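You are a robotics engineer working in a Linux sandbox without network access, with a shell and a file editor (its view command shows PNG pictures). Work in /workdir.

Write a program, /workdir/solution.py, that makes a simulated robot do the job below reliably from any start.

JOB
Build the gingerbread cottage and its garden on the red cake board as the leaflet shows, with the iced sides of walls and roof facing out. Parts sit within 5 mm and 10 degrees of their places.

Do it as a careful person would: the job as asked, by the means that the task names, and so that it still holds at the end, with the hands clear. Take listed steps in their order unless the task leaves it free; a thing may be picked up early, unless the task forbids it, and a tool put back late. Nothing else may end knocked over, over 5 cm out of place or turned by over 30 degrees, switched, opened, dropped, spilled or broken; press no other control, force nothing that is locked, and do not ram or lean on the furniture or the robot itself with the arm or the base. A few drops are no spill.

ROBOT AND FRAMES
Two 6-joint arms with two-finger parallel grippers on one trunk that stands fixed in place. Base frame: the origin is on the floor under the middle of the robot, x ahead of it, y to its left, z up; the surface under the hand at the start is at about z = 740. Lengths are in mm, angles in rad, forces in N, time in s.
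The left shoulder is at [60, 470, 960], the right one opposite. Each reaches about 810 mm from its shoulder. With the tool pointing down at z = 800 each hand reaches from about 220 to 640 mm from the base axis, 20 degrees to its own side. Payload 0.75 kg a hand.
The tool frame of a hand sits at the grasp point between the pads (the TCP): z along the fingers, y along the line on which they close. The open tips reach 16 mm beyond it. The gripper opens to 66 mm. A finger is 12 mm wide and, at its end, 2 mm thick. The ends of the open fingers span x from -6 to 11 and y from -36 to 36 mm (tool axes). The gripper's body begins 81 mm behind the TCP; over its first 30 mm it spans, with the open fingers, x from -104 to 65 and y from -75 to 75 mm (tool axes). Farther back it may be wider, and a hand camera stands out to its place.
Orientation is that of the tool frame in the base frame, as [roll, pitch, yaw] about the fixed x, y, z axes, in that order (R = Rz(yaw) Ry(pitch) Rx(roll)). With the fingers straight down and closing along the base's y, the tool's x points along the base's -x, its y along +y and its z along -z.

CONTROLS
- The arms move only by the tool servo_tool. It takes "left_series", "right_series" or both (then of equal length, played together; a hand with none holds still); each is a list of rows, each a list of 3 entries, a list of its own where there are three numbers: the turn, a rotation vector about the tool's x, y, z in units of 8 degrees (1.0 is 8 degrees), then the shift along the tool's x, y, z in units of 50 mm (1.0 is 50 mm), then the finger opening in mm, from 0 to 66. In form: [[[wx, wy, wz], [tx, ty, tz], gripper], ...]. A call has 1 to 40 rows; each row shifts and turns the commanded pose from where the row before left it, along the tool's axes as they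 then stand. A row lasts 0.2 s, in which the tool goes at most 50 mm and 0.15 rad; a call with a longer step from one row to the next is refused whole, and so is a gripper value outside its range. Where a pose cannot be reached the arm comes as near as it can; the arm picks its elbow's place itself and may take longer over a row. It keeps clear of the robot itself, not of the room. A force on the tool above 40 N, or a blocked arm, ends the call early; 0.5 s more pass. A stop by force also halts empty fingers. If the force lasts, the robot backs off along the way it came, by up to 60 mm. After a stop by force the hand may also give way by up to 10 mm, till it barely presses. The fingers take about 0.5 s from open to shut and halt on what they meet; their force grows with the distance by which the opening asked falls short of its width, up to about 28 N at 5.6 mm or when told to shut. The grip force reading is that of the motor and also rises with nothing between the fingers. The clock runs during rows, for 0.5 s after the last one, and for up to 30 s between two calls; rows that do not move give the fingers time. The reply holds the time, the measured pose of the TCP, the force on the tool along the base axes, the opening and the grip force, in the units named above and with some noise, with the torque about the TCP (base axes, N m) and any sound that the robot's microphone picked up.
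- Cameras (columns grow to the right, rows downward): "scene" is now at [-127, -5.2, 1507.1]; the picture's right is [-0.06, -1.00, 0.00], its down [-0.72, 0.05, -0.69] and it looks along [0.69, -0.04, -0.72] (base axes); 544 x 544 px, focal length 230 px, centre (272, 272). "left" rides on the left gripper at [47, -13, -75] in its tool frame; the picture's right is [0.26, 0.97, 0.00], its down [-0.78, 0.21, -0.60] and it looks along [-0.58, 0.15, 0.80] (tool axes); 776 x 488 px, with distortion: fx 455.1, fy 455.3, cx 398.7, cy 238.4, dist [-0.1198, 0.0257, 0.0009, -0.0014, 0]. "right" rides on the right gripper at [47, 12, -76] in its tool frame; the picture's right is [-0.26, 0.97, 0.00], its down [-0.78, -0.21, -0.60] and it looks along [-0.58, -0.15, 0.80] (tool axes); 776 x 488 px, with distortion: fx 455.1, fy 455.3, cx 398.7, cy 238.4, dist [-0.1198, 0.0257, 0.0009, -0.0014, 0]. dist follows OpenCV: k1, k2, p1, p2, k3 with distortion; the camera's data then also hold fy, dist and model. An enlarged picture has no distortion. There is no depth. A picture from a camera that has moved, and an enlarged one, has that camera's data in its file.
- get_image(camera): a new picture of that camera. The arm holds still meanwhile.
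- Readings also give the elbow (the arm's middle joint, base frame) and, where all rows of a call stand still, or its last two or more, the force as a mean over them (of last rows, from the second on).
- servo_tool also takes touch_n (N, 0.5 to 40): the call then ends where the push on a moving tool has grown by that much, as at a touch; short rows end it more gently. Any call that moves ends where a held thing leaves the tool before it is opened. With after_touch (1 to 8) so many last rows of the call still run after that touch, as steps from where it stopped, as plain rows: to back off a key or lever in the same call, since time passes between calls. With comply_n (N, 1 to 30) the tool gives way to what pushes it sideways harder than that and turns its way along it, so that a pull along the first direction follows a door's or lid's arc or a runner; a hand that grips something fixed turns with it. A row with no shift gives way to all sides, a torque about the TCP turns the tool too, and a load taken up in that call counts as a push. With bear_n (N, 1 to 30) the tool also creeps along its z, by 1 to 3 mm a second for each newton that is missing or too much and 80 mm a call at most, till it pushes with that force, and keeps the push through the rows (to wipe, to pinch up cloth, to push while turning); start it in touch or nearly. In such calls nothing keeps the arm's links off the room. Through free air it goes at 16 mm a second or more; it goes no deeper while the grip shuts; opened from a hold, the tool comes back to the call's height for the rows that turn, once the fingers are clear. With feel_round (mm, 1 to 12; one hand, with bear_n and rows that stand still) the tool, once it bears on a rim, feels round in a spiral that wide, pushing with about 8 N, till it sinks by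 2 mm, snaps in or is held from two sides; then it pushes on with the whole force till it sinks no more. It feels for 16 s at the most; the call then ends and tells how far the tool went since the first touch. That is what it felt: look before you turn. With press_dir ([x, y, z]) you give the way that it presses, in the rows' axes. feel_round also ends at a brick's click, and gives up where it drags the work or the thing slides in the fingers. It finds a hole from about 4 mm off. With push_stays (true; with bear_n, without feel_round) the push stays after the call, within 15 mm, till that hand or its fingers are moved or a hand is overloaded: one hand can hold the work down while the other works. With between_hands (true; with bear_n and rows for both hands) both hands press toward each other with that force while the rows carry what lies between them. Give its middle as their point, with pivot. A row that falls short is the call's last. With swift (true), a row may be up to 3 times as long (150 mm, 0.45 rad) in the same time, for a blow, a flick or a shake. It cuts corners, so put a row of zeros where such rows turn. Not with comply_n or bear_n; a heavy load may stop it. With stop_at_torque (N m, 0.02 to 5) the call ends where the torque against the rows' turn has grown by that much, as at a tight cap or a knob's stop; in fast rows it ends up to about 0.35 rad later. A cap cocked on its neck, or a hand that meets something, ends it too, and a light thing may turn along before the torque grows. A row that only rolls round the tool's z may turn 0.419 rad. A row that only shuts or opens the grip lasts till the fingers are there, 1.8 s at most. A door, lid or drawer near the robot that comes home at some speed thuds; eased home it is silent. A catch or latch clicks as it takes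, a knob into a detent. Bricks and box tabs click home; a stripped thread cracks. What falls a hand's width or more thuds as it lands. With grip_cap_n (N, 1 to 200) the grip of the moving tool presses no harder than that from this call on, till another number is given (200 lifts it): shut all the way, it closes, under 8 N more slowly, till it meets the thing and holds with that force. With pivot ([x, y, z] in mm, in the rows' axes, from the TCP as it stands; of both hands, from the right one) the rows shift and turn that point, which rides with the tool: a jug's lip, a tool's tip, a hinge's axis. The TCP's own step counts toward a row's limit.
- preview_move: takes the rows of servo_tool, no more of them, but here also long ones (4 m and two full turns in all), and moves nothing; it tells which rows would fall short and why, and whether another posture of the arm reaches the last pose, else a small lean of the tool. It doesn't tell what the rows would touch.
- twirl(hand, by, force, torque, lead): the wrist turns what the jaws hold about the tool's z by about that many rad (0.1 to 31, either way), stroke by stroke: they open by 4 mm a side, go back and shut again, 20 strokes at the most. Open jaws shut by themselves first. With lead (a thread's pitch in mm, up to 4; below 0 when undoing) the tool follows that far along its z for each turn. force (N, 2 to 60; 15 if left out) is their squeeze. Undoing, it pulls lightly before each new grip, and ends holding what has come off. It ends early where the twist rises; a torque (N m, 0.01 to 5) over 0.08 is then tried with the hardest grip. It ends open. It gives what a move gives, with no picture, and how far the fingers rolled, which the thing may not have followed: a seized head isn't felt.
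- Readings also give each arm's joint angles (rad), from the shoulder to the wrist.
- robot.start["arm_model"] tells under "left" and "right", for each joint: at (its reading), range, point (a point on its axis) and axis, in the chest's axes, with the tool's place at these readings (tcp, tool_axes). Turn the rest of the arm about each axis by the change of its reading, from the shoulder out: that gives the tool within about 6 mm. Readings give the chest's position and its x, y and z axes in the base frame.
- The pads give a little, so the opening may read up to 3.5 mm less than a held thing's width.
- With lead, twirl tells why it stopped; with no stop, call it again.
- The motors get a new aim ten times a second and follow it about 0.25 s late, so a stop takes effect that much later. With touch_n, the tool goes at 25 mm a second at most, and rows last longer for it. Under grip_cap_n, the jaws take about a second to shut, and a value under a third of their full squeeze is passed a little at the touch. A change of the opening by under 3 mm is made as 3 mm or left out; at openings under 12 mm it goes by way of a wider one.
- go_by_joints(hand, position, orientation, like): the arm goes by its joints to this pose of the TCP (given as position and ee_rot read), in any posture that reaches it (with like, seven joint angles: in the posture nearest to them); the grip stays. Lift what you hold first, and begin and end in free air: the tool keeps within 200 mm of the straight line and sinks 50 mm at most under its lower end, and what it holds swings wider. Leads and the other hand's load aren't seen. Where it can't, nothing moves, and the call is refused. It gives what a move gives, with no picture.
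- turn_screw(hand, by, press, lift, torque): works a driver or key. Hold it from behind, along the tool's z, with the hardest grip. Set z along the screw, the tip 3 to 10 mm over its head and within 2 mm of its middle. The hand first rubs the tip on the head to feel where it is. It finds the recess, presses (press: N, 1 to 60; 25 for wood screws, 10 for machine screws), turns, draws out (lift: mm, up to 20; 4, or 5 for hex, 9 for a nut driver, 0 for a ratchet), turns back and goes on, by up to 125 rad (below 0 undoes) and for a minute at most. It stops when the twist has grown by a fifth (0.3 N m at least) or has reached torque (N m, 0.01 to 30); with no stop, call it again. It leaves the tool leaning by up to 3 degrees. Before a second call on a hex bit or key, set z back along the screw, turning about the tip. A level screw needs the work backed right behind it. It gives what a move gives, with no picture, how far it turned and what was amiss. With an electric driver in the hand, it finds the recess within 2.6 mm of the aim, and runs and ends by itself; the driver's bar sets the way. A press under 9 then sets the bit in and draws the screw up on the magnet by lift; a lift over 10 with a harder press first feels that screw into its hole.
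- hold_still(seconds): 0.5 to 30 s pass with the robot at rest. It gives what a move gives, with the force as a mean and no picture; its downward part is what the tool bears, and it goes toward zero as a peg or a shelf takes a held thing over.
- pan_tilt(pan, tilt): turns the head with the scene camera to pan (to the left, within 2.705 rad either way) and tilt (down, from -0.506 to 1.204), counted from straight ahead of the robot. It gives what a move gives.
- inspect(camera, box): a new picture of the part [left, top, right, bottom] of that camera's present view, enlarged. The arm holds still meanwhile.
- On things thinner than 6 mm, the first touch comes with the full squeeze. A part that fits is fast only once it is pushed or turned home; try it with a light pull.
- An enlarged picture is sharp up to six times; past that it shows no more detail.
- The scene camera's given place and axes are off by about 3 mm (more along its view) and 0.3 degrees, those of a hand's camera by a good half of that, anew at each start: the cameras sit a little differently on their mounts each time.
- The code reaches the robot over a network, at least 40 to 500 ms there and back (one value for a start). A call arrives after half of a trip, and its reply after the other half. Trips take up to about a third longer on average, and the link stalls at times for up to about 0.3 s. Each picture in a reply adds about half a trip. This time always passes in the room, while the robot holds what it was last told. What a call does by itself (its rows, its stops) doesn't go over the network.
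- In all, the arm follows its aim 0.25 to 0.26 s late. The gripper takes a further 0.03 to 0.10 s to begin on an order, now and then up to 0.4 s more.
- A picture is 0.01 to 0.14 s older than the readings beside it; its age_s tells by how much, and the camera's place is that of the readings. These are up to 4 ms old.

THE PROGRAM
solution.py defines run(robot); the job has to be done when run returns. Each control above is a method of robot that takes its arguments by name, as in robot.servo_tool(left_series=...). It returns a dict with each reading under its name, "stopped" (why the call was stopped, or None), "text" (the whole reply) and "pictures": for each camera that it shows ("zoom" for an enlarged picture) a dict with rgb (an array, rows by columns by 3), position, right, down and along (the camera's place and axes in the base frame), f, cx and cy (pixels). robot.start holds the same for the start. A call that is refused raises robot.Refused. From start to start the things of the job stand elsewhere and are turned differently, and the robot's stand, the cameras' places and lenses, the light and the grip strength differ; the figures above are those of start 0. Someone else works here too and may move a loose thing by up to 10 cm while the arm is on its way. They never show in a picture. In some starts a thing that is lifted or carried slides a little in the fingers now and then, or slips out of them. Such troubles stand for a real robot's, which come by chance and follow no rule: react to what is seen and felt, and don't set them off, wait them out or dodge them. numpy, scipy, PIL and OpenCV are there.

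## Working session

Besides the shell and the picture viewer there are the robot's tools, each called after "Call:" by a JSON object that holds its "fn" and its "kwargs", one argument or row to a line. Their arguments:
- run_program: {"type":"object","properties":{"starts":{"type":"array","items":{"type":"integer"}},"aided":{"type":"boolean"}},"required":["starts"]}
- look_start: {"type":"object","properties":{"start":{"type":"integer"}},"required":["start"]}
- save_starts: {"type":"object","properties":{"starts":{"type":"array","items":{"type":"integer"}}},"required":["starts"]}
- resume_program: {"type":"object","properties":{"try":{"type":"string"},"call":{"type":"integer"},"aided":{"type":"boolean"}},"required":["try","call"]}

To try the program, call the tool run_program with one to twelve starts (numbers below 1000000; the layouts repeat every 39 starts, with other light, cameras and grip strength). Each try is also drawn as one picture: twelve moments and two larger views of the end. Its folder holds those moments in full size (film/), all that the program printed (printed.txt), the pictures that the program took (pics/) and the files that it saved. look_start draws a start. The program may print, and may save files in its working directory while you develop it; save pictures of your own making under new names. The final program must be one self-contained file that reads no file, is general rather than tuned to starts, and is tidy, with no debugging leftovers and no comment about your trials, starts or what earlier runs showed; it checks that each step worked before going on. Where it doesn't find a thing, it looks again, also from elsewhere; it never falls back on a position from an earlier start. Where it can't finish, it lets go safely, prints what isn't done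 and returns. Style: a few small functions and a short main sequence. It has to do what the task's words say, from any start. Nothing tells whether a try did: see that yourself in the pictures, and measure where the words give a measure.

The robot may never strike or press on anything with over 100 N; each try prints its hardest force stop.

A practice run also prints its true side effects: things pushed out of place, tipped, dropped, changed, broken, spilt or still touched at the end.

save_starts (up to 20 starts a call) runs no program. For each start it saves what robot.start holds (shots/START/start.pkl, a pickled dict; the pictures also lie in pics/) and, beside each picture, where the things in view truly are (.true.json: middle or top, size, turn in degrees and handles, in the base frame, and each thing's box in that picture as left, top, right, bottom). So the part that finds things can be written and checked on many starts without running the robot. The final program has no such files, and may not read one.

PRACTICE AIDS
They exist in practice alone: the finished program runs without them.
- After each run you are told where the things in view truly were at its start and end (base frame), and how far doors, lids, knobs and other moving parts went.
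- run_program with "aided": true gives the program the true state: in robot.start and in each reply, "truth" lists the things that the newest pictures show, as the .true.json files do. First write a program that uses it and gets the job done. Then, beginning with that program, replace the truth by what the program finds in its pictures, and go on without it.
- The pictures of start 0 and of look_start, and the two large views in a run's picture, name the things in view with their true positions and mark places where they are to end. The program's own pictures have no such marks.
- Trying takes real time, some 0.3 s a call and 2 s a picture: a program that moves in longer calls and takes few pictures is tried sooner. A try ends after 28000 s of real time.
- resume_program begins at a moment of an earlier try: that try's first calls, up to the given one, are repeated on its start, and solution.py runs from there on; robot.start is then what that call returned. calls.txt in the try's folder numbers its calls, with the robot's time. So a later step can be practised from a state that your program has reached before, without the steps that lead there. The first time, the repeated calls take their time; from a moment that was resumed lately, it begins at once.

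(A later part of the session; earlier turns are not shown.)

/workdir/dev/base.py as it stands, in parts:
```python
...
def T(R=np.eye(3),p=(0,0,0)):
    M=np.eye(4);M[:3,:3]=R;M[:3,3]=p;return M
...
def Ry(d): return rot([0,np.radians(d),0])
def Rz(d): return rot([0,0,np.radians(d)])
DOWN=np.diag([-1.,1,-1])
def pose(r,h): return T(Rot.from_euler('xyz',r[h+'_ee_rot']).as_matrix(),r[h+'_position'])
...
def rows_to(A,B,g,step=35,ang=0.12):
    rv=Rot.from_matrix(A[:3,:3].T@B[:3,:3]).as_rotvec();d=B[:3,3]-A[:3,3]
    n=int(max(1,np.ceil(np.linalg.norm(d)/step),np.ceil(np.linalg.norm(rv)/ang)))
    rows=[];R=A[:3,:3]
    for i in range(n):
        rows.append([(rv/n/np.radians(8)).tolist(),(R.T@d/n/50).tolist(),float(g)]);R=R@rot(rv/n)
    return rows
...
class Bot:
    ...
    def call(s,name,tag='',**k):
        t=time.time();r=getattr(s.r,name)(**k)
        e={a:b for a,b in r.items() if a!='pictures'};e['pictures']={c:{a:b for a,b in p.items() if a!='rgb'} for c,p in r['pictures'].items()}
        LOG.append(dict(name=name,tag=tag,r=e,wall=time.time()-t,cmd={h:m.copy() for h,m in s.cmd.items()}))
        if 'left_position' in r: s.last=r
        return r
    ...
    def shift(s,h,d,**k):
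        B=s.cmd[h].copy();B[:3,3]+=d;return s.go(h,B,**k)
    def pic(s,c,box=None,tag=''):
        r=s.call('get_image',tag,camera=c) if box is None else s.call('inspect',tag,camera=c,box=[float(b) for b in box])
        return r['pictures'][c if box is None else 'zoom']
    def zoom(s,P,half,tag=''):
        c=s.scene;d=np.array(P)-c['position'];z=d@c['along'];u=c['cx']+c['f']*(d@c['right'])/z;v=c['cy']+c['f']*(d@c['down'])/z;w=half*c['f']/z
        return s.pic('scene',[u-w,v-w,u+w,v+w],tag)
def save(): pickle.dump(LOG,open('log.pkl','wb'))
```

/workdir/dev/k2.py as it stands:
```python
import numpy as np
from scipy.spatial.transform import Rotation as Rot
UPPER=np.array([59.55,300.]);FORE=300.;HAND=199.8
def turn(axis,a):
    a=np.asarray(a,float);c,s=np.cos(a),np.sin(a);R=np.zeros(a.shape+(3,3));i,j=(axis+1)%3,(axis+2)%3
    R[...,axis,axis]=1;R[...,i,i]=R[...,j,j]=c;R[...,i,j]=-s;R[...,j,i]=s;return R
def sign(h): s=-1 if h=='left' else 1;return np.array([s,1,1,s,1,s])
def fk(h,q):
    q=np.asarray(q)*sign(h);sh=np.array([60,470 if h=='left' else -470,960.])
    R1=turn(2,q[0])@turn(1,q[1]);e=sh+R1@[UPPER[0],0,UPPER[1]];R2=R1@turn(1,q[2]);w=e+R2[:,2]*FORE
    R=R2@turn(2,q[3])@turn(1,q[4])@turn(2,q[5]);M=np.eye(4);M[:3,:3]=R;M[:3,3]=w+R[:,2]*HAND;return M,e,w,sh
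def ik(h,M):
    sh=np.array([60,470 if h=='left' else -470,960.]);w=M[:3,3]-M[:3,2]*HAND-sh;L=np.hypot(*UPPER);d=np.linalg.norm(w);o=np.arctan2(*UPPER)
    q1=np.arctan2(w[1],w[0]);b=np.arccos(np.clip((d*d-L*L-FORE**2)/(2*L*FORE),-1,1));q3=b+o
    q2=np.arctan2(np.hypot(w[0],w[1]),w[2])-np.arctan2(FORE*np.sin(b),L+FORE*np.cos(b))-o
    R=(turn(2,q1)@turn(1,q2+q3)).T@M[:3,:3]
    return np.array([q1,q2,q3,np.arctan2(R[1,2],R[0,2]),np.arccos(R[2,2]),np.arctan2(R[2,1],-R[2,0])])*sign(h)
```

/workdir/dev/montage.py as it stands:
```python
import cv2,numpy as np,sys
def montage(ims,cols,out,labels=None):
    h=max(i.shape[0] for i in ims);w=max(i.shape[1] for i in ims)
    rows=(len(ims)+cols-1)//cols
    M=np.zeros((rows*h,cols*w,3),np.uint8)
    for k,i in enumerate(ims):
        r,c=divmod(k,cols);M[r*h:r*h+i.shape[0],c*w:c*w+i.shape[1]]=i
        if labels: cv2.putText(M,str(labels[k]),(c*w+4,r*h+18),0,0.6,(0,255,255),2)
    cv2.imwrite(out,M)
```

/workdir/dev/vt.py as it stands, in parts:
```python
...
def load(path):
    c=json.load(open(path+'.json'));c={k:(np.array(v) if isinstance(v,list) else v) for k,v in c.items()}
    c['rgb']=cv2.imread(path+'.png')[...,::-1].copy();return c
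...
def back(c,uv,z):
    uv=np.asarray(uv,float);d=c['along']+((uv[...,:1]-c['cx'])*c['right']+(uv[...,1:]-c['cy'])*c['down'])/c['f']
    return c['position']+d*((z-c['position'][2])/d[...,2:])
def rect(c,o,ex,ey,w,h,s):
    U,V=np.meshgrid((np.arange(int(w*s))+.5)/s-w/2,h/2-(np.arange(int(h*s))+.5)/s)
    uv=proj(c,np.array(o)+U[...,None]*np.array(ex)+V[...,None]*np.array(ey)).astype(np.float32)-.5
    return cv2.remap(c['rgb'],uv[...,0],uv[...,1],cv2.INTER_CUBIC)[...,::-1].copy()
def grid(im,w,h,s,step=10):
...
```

View /workdir/runs/004_start28/pics/004_zoom.png

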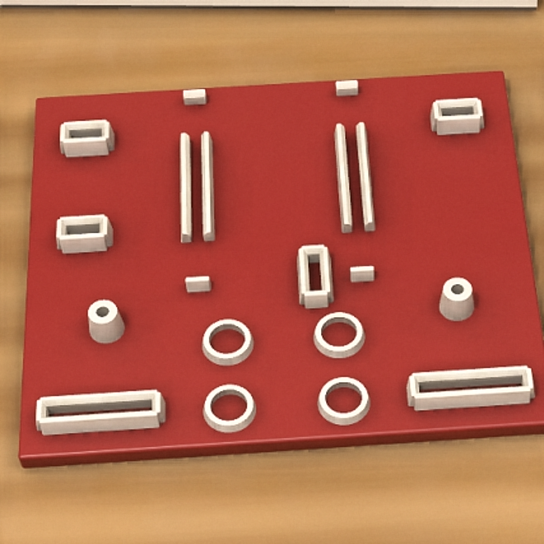

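View /workdir/runs/004_start28/pics/005_zoom.png

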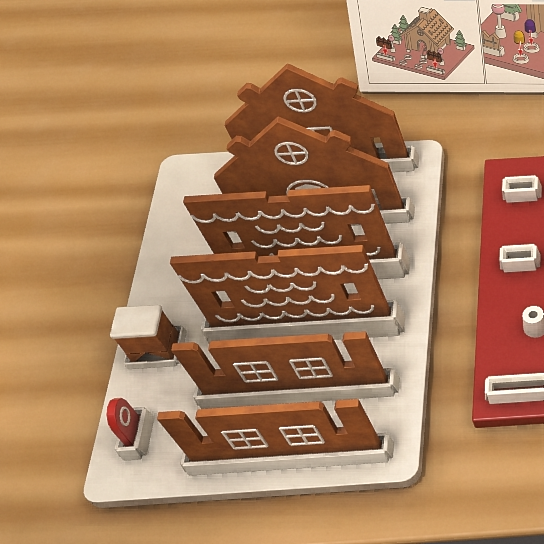

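View /workdir/runs/004_start28/pics/006_zoom.png

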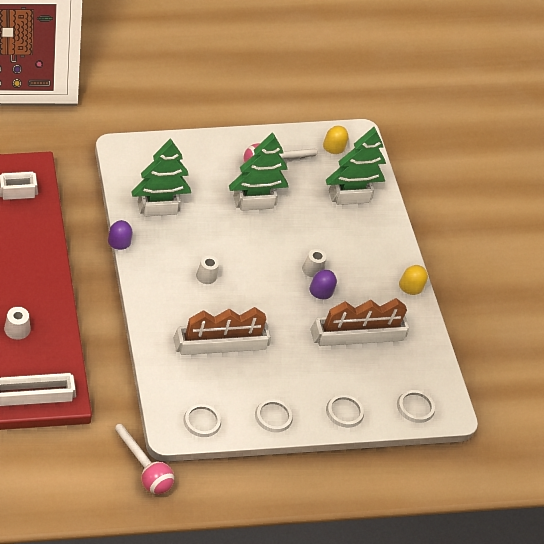

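View /workdir/runs/006_start28/pics/205_zoom.png

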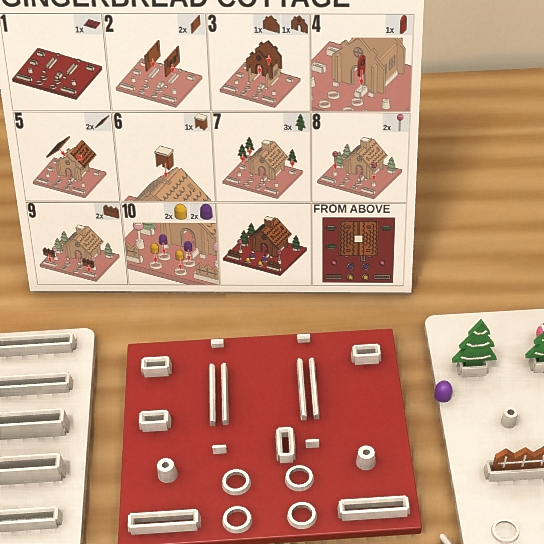

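```bash
cd /workdir; python -c "
import sys;sys.path.insert(0,'dev')
from vt import *
n=['068','096','124','138','151','165','168','180','193']
montage([cv2.imread(f'runs/006_start28/pics/{k}_zoom.png') for k in n],3,'tmp/a.png',n)
"; grep -n -i -E "truth|centre|##" runs/006_start28/printed.txt | cut -c1-250 | head -30; sed -n 1,200p dev/e3.py | head -80
```

```text
37:[{'name': 'gingerbread side wall', 'centre': [292.0, 126.0, 971.0], 'size': [130.0, 6.0, 66.0], 'yaw': -88.0, 'tilt': 27, 'foot_top_z': [937.0, 1005.0]}]
48:[{'name': 'gingerbread side wall', 'centre': [290.0, 127.0, 971.0], 'size': [130.0, 6.0, 66.0], 'yaw': -88.0, 'tilt': 27, 'foot_top_z': [937.0, 1005.0]}]
59:[{'name': 'gingerbread roof panel', 'centre': [283.0, 126.0, 957.0], 'size': [130.0, 6.0, 92.0], 'yaw': -88.0, 'tilt': 27, 'foot_top_z': [912.0, 1002.0]}]
70:[{'name': 'gingerbread roof panel', 'centre': [284.0, 124.0, 956.0], 'size': [130.0, 6.0, 92.0], 'yaw': -88.0, 'tilt': 27, 'foot_top_z': [912.0, 1001.0]}]
81:[{'name': 'gingerbread door gable', 'centre': [280.0, 125.0, 952.0], 'size': [130.0, 6.0, 111.0], 'yaw': -88.0, 'tilt': 27, 'foot_top_z': [900.0, 1005.0]}]
92:[{'name': 'gingerbread window gable', 'centre': [281.0, 122.0, 939.0], 'size': [130.0, 6.0, 111.0], 'yaw': -87.0, 'tilt': 27, 'foot_top_z': [888.0, 990.0]}]
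103:[{'name': 'sugar door', 'centre': [292.0, 119.0, 972.0], 'size': [24.0, 6.0, 42.0], 'yaw': 91.0, 'tilt': 27, 'foot_top_z': [951.0, 992.0]}]
114:[{'name': 'gingerbread chimney', 'centre': [294.0, 127.0, 979.0], 'size': [32.0, 26.0, 38.0], 'yaw': -88.0, 'tilt': 29, 'foot_top_z': [955.0, 1003.0]}]
def look(pos,at,up=(0,0,1),h='right',cam=None):
    a=np.array(at,float)-pos;a/=np.linalg.norm(a);d=np.array(up,float)-a*(a@np.array(up,float));d/=np.linalg.norm(d);r=np.cross(d,a)
    return T(np.array([r,d,a]).T,pos)@np.linalg.inv(cam)
def run(robot):
    b=Bot(robot);b.scene=robot.start['pictures']['scene']
    p=robot.start['pictures']['right'];cam=np.linalg.inv(pose(robot.start,'right'))@T(np.array([p['right'],p['down'],p['along']]).T,p['position'])
    b.go('left',T(Rz(90)@DOWN,[290,380,950]),g=30)
    for tag,(x,y,z),R in [('b0',(433,15,900),DOWN),('b1',(400,-40,820),DOWN),('b2',(500,-40,820),DOWN),('b3',(470,20,815),Rz(90)@DOWN),('b4',(360,-40,810),Rz(60)@DOWN),('b5',(400,-30,830),Rz(30)@Ry(-35)@DOWN),('t0',(380,-250,850),DOWN),('t1',(440,-170,840),DOWN),('t2',(290,-155,820),DOWN)]:
        B=T(R,[x,y,z]);A=b.cmd['right'].copy();A[2,3]=max(A[2,3],870)
        b.go('right',A);A=B.copy();A[2,3]=max(z,870);b.go('right',A);b.go('right',B,tag=tag)
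        b.pic('right',[0,0,776,488],tag);b.pic('right',[230,40,560,250],tag)
    b.go('right',T(DOWN,[300,-300,950]))
    b.go('right',T(DOWN,[300,-480,1000]))
    for x,y in((470,15),(360,60),(360,-40),(500,-60),(500,90)): b.zoom([x,y,755],60,'board')
    items=[('left',290,280,808,90,(330,560)),('left',344,280,808,90,(400,560)),('left',398,280,836,90,(500,560)),('left',452,280,836,90,(330,560)),('left',506,280,852,90,(420,560)),('left',560,280,852,90,(500,560)),('left',315,390,792,0,(300,480)),('left',390,390,785,90,(400,480)),('right',365,-225,788,90,(330,-450)),('right',495,-275,816,90,(400,-450))]
    for h,x,y,z,yaw,dump in items:
        R=Rz(yaw)@DOWN
        b.go(h,T(R,[x,y,940]),g=(44 if z==785 else 30));b.go(h,T(R,[x,y,z]),step=20,tag='pick')
        if z in (852,785): b.pic(h,[0,0,776,488])
        b.go(h,b.cmd[h],g=0,hold=1);b.go(h,T(R,[x,y,z+30]),step=10);b.go(h,T(R,[x,y,990]))
        S=Ry(30)@Rz(90)@DOWN
        P=np.array([300,120 if h=='left' else -120,1000.])
        b.go(h,T(S,P),tag='show')
        b.zoom(P+S[:,2]*(40 if z>800 else 15),95 if z>800 and h=='left' else 55,'show')
        print(b.last['truth'] and [t for t in LOG[-1]['r']['truth'] if t['centre'][2]>880])
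        if z==785:
            b.go(h,T(Ry(30)@DOWN,P));b.zoom(P+S[:,2]*15,55,'show')
        b.go(h,T(R,[dump[0],dump[1]-(80 if h=='left' else 0),990]))
        b.go(h,T(Ry(0)@R,[dump[0],dump[1]-(80 if h=='left' else 0),z+10]))
        b.go(h,b.cmd[h],g=40,hold=1)
        b.shift(h,[0,0,940-z-10])
    b.go('left',T(DOWN,[300,480,1000]));b.go('right',T(DOWN,[300,-480,1000]))
    b.zoom([430,300,760],200,'rack');b.zoom([340,330,760],90,'rack');b.zoom([500,280,760],100,'rack');b.zoom([420,-270,760],180,'tray');b.zoom([600,0,800],280,'leaflet')
    save()
```

View /workdir/tmp/a.png

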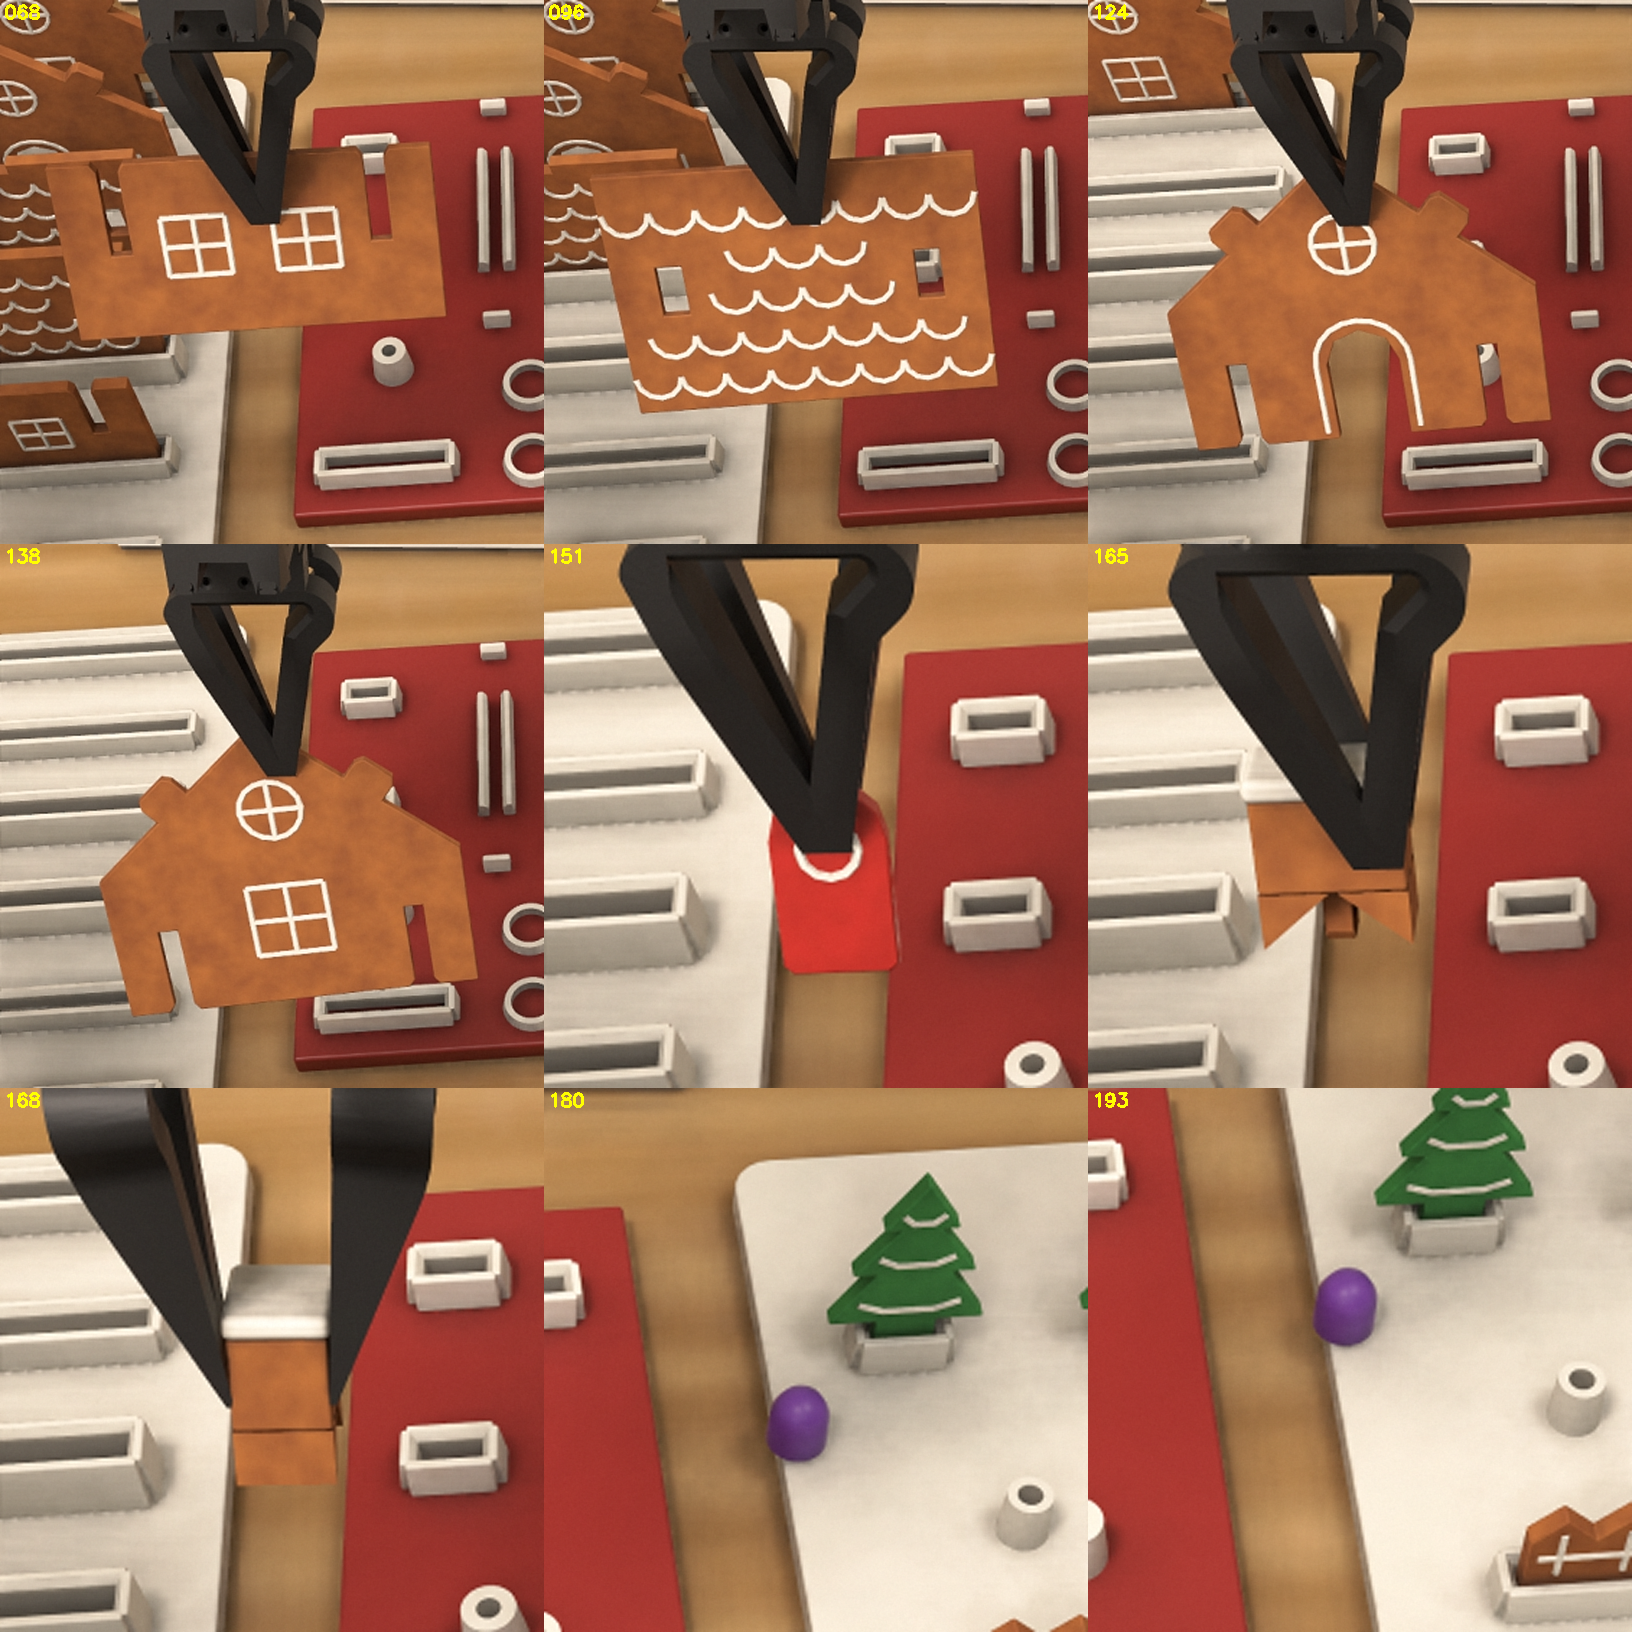

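```bash
cd /workdir; cat > tmp/m1.py <<'E'
import sys;sys.path.insert(0,'dev')
from vt import *
def pnp(c,obj,img):
    K=np.array([[c['f'],0,c['cx']],[0,c['f'],c['cy']],[0,0,1]])
    ok,r,t=cv2.solvePnP(np.array(obj,float),np.array(img,float),K,None,flags=cv2.SOLVEPNP_IPPE)
    R=cv2.Rodrigues(r)[0];C=np.array([c['right'],c['down'],c['along']]).T
    return C@t.ravel()+c['position'],C@R
P='runs/006_start28/pics/'
from scipy.spatial.transform import Rotation as Rot
out=[]
for k,ctr,yaw in(('068',[292,126,971],-88),('096',[283,126,957],-88),('124',[280,125,952],-88),('138',[281,122,939],-87)):
    c=load(P+k+'_zoom');R=Rot.from_euler('z',yaw+90,degrees=True).as_matrix()@Rot.from_euler('y',27,degrees=True).as_matrix()
    ex=-R[:,1];ey=R[:,2];o=np.array(ctr)-3*R[:,0]
    im=grid(rect(c,o,ex,ey,150,130,6),150,130,6);out.append(im)
montage(out,2,'tmp/a.png')
E
python tmp/m1.py
```

```text
(no output)
```

View /workdir/tmp/a.png

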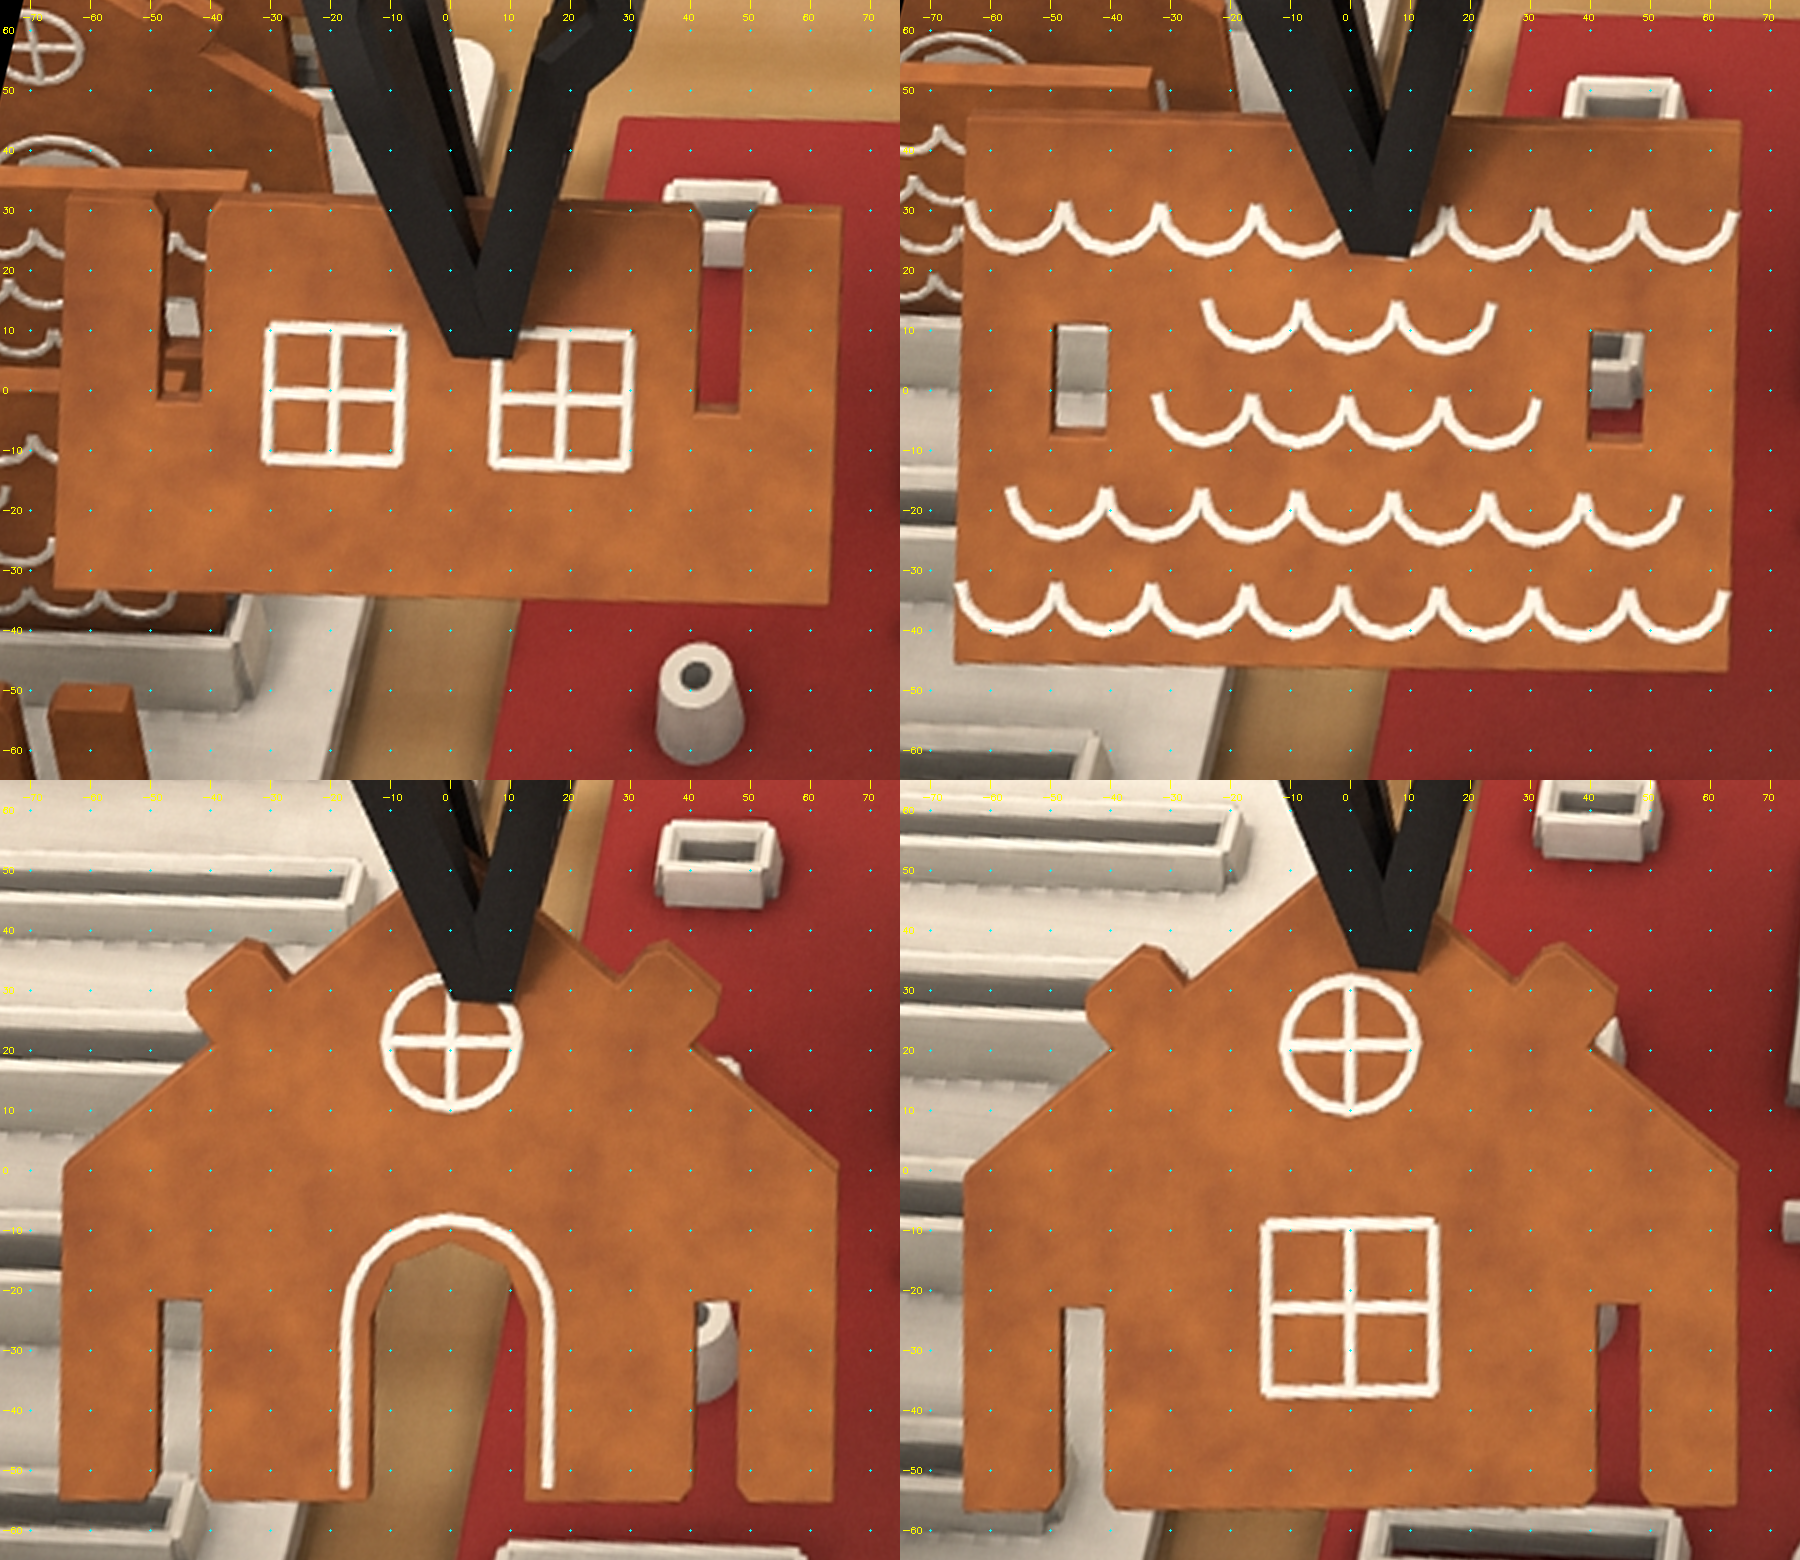

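```bash
cd /workdir; cat > tmp/m2.py <<'E'
import sys;sys.path.insert(0,'dev')
from vt import *
P='runs/006_start28/pics/'
n=['007','012','018','024','029','035']
montage([cv2.imread(P+f'{k}_zoom.png') for k in n],2,'tmp/a.png',n)
c=load('runs/004_start28/pics/004_zoom')
uv=np.array([[37,98],[503,71],[19,457]],float)
print(back(c,uv,752))
E
python tmp/m2.py
```

```text
[[ 555.93  153.9   752.  ]
 [ 557.93 -122.8   752.  ]
 [ 309.45  153.24  752.  ]]
```

View /workdir/tmp/a.png

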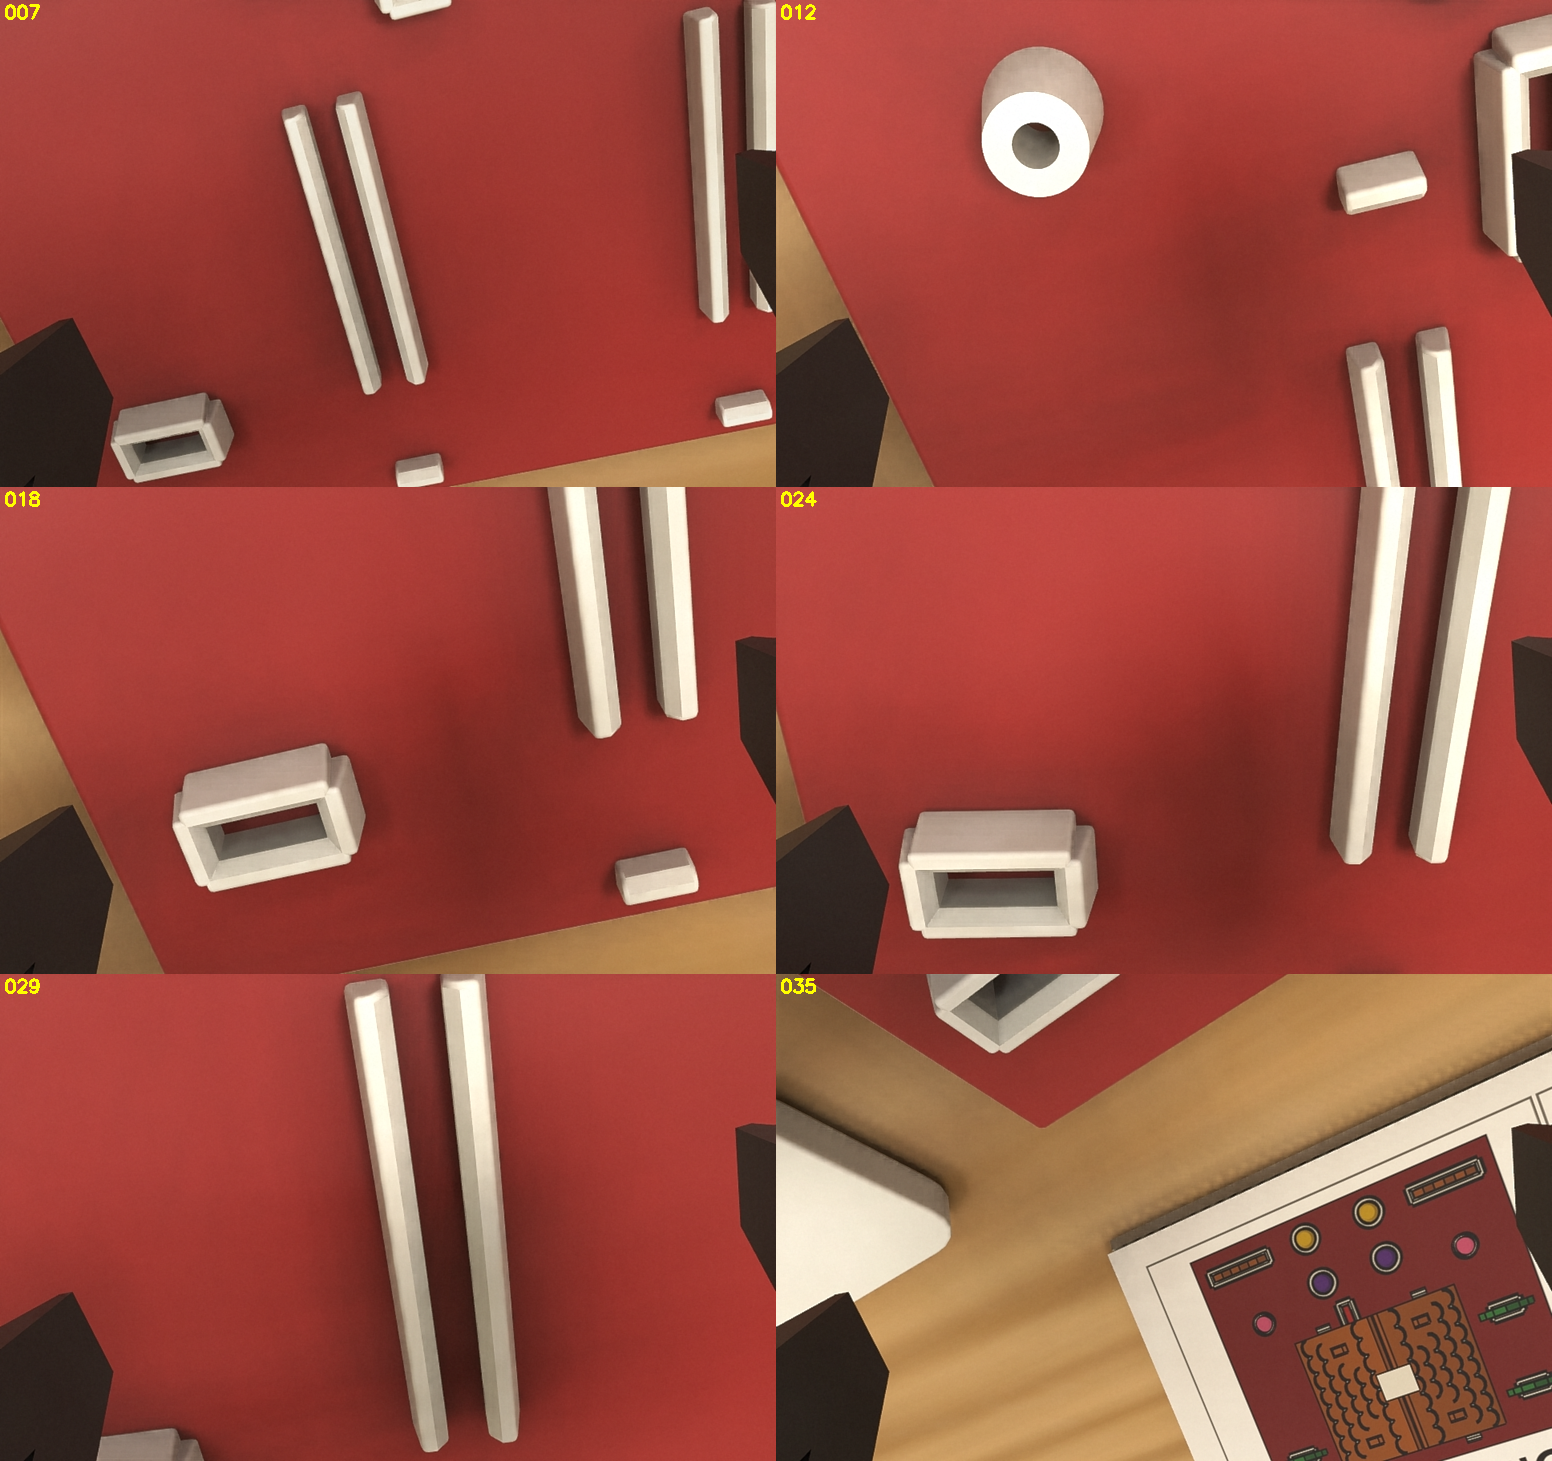

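```bash
cd /workdir; cat > dev/e5.py <<'E'
import os,socket
def jgo(b,h,q,g=None,hold=0,tag='',step=35,**k):
    if g is not None:b.g[h]=g
    q0=ik(h,b.cmd[h]);n=int(max(1,np.ceil(np.abs(q-q0).max()/.1),np.ceil(np.linalg.norm(fk(h,q)[0][:3,3]-b.cmd[h][:3,3])/step)))
    rows=[]
    for i in range(n):
        B=fk(h,q0+(q-q0)*(i+1)/n)[0];rows+=rows_to(b.cmd[h],B,b.g[h],48,.145);b.cmd[h]=B
    rows+=[[[0,0,0],[0,0,0],float(b.g[h])]]*hold
    for i in range(0,len(rows),40):
        r=b.call('servo_tool',tag,**{h+'_series':rows[i:i+40]},**k)
        if r['stopped'] or 'reach' in r['text'] or 'body' in r['text']: print(tag,r['text'][:300]);b.cmd[h]=pose(r,h)
    return r
def run(robot):
    print(os.cpu_count(),socket.gethostname(),os.getcwd())
    t=time.time();a=np.random.rand(1000,1000)
    for i in range(20): np.sort(a,axis=1);np.exp(a)
    print('bench',time.time()-t)
    b=Bot(robot);b.scene=robot.start['pictures']['scene']
    def go(h,M,**k): return jgo(b,h,ik(h,M),**k)
    go('left',T(DOWN,[300,480,1000]));go('right',T(DOWN,[300,-480,1000]))
    tr=b.call('get_image',camera='scene')['truth']
    w=min((t for t in tr if 'wall' in t['name']),key=lambda t:t['centre'][0])['centre']
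    bx,by=w[0]+146,w[1]-266
    b.zoom([bx,by,760],190,'board');b.zoom([w[0]+130,w[1]+20,780],200,'rack');b.zoom([bx,by-290,760],190,'tray')
    h='right'
    for k,(name,z) in enumerate((('fence',786),('tree',812))):
        t=max((t for t in tr if name in t['name']),key=lambda t:t['centre'][1]*(1 if k==0 else -1));x,y=t['centre'][:2]
        R=Rz(t['yaw'])@DOWN
        if np.linalg.norm(np.array([x-60,y+470,150]))>595: continue
        go(h,T(R,[x,y,900]),g=30);b.go(h,T(R,[x,y,z]),step=20);b.pic(h,[0,0,776,488],'pre'+name)
        b.go(h,b.cmd[h],g=0,grip_cap_n=14);b.go(h,T(R,[x,y,900]),step=20)
        S=Ry(35)@Rz(-90)@DOWN;P=np.array([330,-150,960.])
        go(h,T(S,P));b.zoom(P+S[:,2]*25,55,'show'+name)
        if k==1:
            go(h,T(Ry(35)@Rz(90)@DOWN,P));b.zoom(P+S[:,2]*25,55,'back'+name);go(h,T(S,P))
        R=Rz(-90)@DOWN
        go(h,T(R,[bx-100 if k==0 else bx+25,by-100,900]));b.go(h,T(R,[bx-100 if k==0 else bx+25,by-100,z+25]));b.pic(h,[0,0,776,488],'over'+name);b.zoom(b.cmd[h][:3,3]-[0,0,20],80,'over'+name)
        b.shift(h,[0,0,80]);go(h,T(R,[x,-640-60*k,900]));b.go(h,T(R,[x,-640-60*k,z-6]));b.go(h,b.cmd[h],g=30);b.shift(h,[0,0,100])
    for h,s in(('right',-1),('left',1)):
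        P=np.array([330,150*s,920.])
        for yaw,g in((0,30),(90,30),(-90,30),(170*s,66),(45,0)):
            S=Ry(35)@Rz(yaw)@DOWN;q=ik(h,T(S,P))
            if abs(q[5])>3 or q[4]>2.15: print('skip',h,yaw,q);continue
            jgo(b,h,q,g=g);b.zoom(P-S[:,2]*75,135,'grip');b.zoom(P-S[:,2]*35,65,'fingers');b.pic(h,[0,0,776,488],'own')
        if h=='right': go('right',T(DOWN,[300,-480,1000]))
    h='left';go(h,T(DOWN,[bx-10,by+60,950]),g=20)
    q=ik(h,T(DOWN,[bx-10,by+60,850]));jgo(b,h,q)
    for j in range(6):
        for d in (30,22,14,6,-2,-10,-30,-22,-14,-6,2,10):
            qq=q.copy();qq[j]+=d/1000*(1 if j<3 else 1.5);jgo(b,h,qq,tag='j%d'%j);b.pic(h,[0,0,776,488],'sweep')
    save()
E
cat dev/base.py dev/k2.py dev/e5.py > solution.py; python - <<'E'
import time,numpy as np
t=time.time();a=np.random.rand(1000,1000)
for i in range(20): np.sort(a,axis=1);np.exp(a)
print('bench',time.time()-t)
E
hostname; python - <<'E'
import json
for s in range(39):
    t=json.load(open(f'/workdir/shots/{s}/pics/000_scene.true.json'))['things']
    w=min((u for u in t if 'wall' in u['name']),key=lambda u:u['centre'][0]);print(s,w['centre'][:2],end='; ')
E
```

```text
bench 0.13453149795532227
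0 [440.0, 185.0]; 1 [396.0, 198.0]; 2 [344.0, 174.0]; 3 [340.0, 180.0]; 4 [343.0, 181.0]; 5 [440.0, 233.0]; 6 [340.0, 130.0]; 7 [390.0, 230.0]; 8 [395.0, 280.0]; 9 [290.0, 324.0]; 10 [442.0, 338.0]; 11 [299.0, 134.0]; 12 [292.0, 281.0]; 13 [301.0, 174.0]; 14 [452.0, 240.0]; 15 [341.0, 173.0]; 16 [293.0, 125.0]; 17 [293.0, 184.0]; 18 [291.0, 134.0]; 19 [352.0, 223.0]; 20 [342.0, 321.0]; 21 [294.0, 338.0]; 22 [340.0, 180.0]; 23 [392.0, 179.0]; 24 [341.0, 237.0]; 25 [390.0, 130.0]; 26 [399.0, 285.0]; 27 [342.0, 343.0]; 28 [290.0, 280.0]; 29 [390.0, 222.0]; 30 [390.0, 180.0]; 31 [343.0, 125.0]; 32 [390.0, 280.0]; 33 [340.0, 180.0]; 34 [441.0, 166.0]; 35 [301.0, 186.0]; 36 [294.0, 127.0]; 37 [297.0, 190.0]; 38 [290.0, 330.0]; bash: hostname: command not found
```

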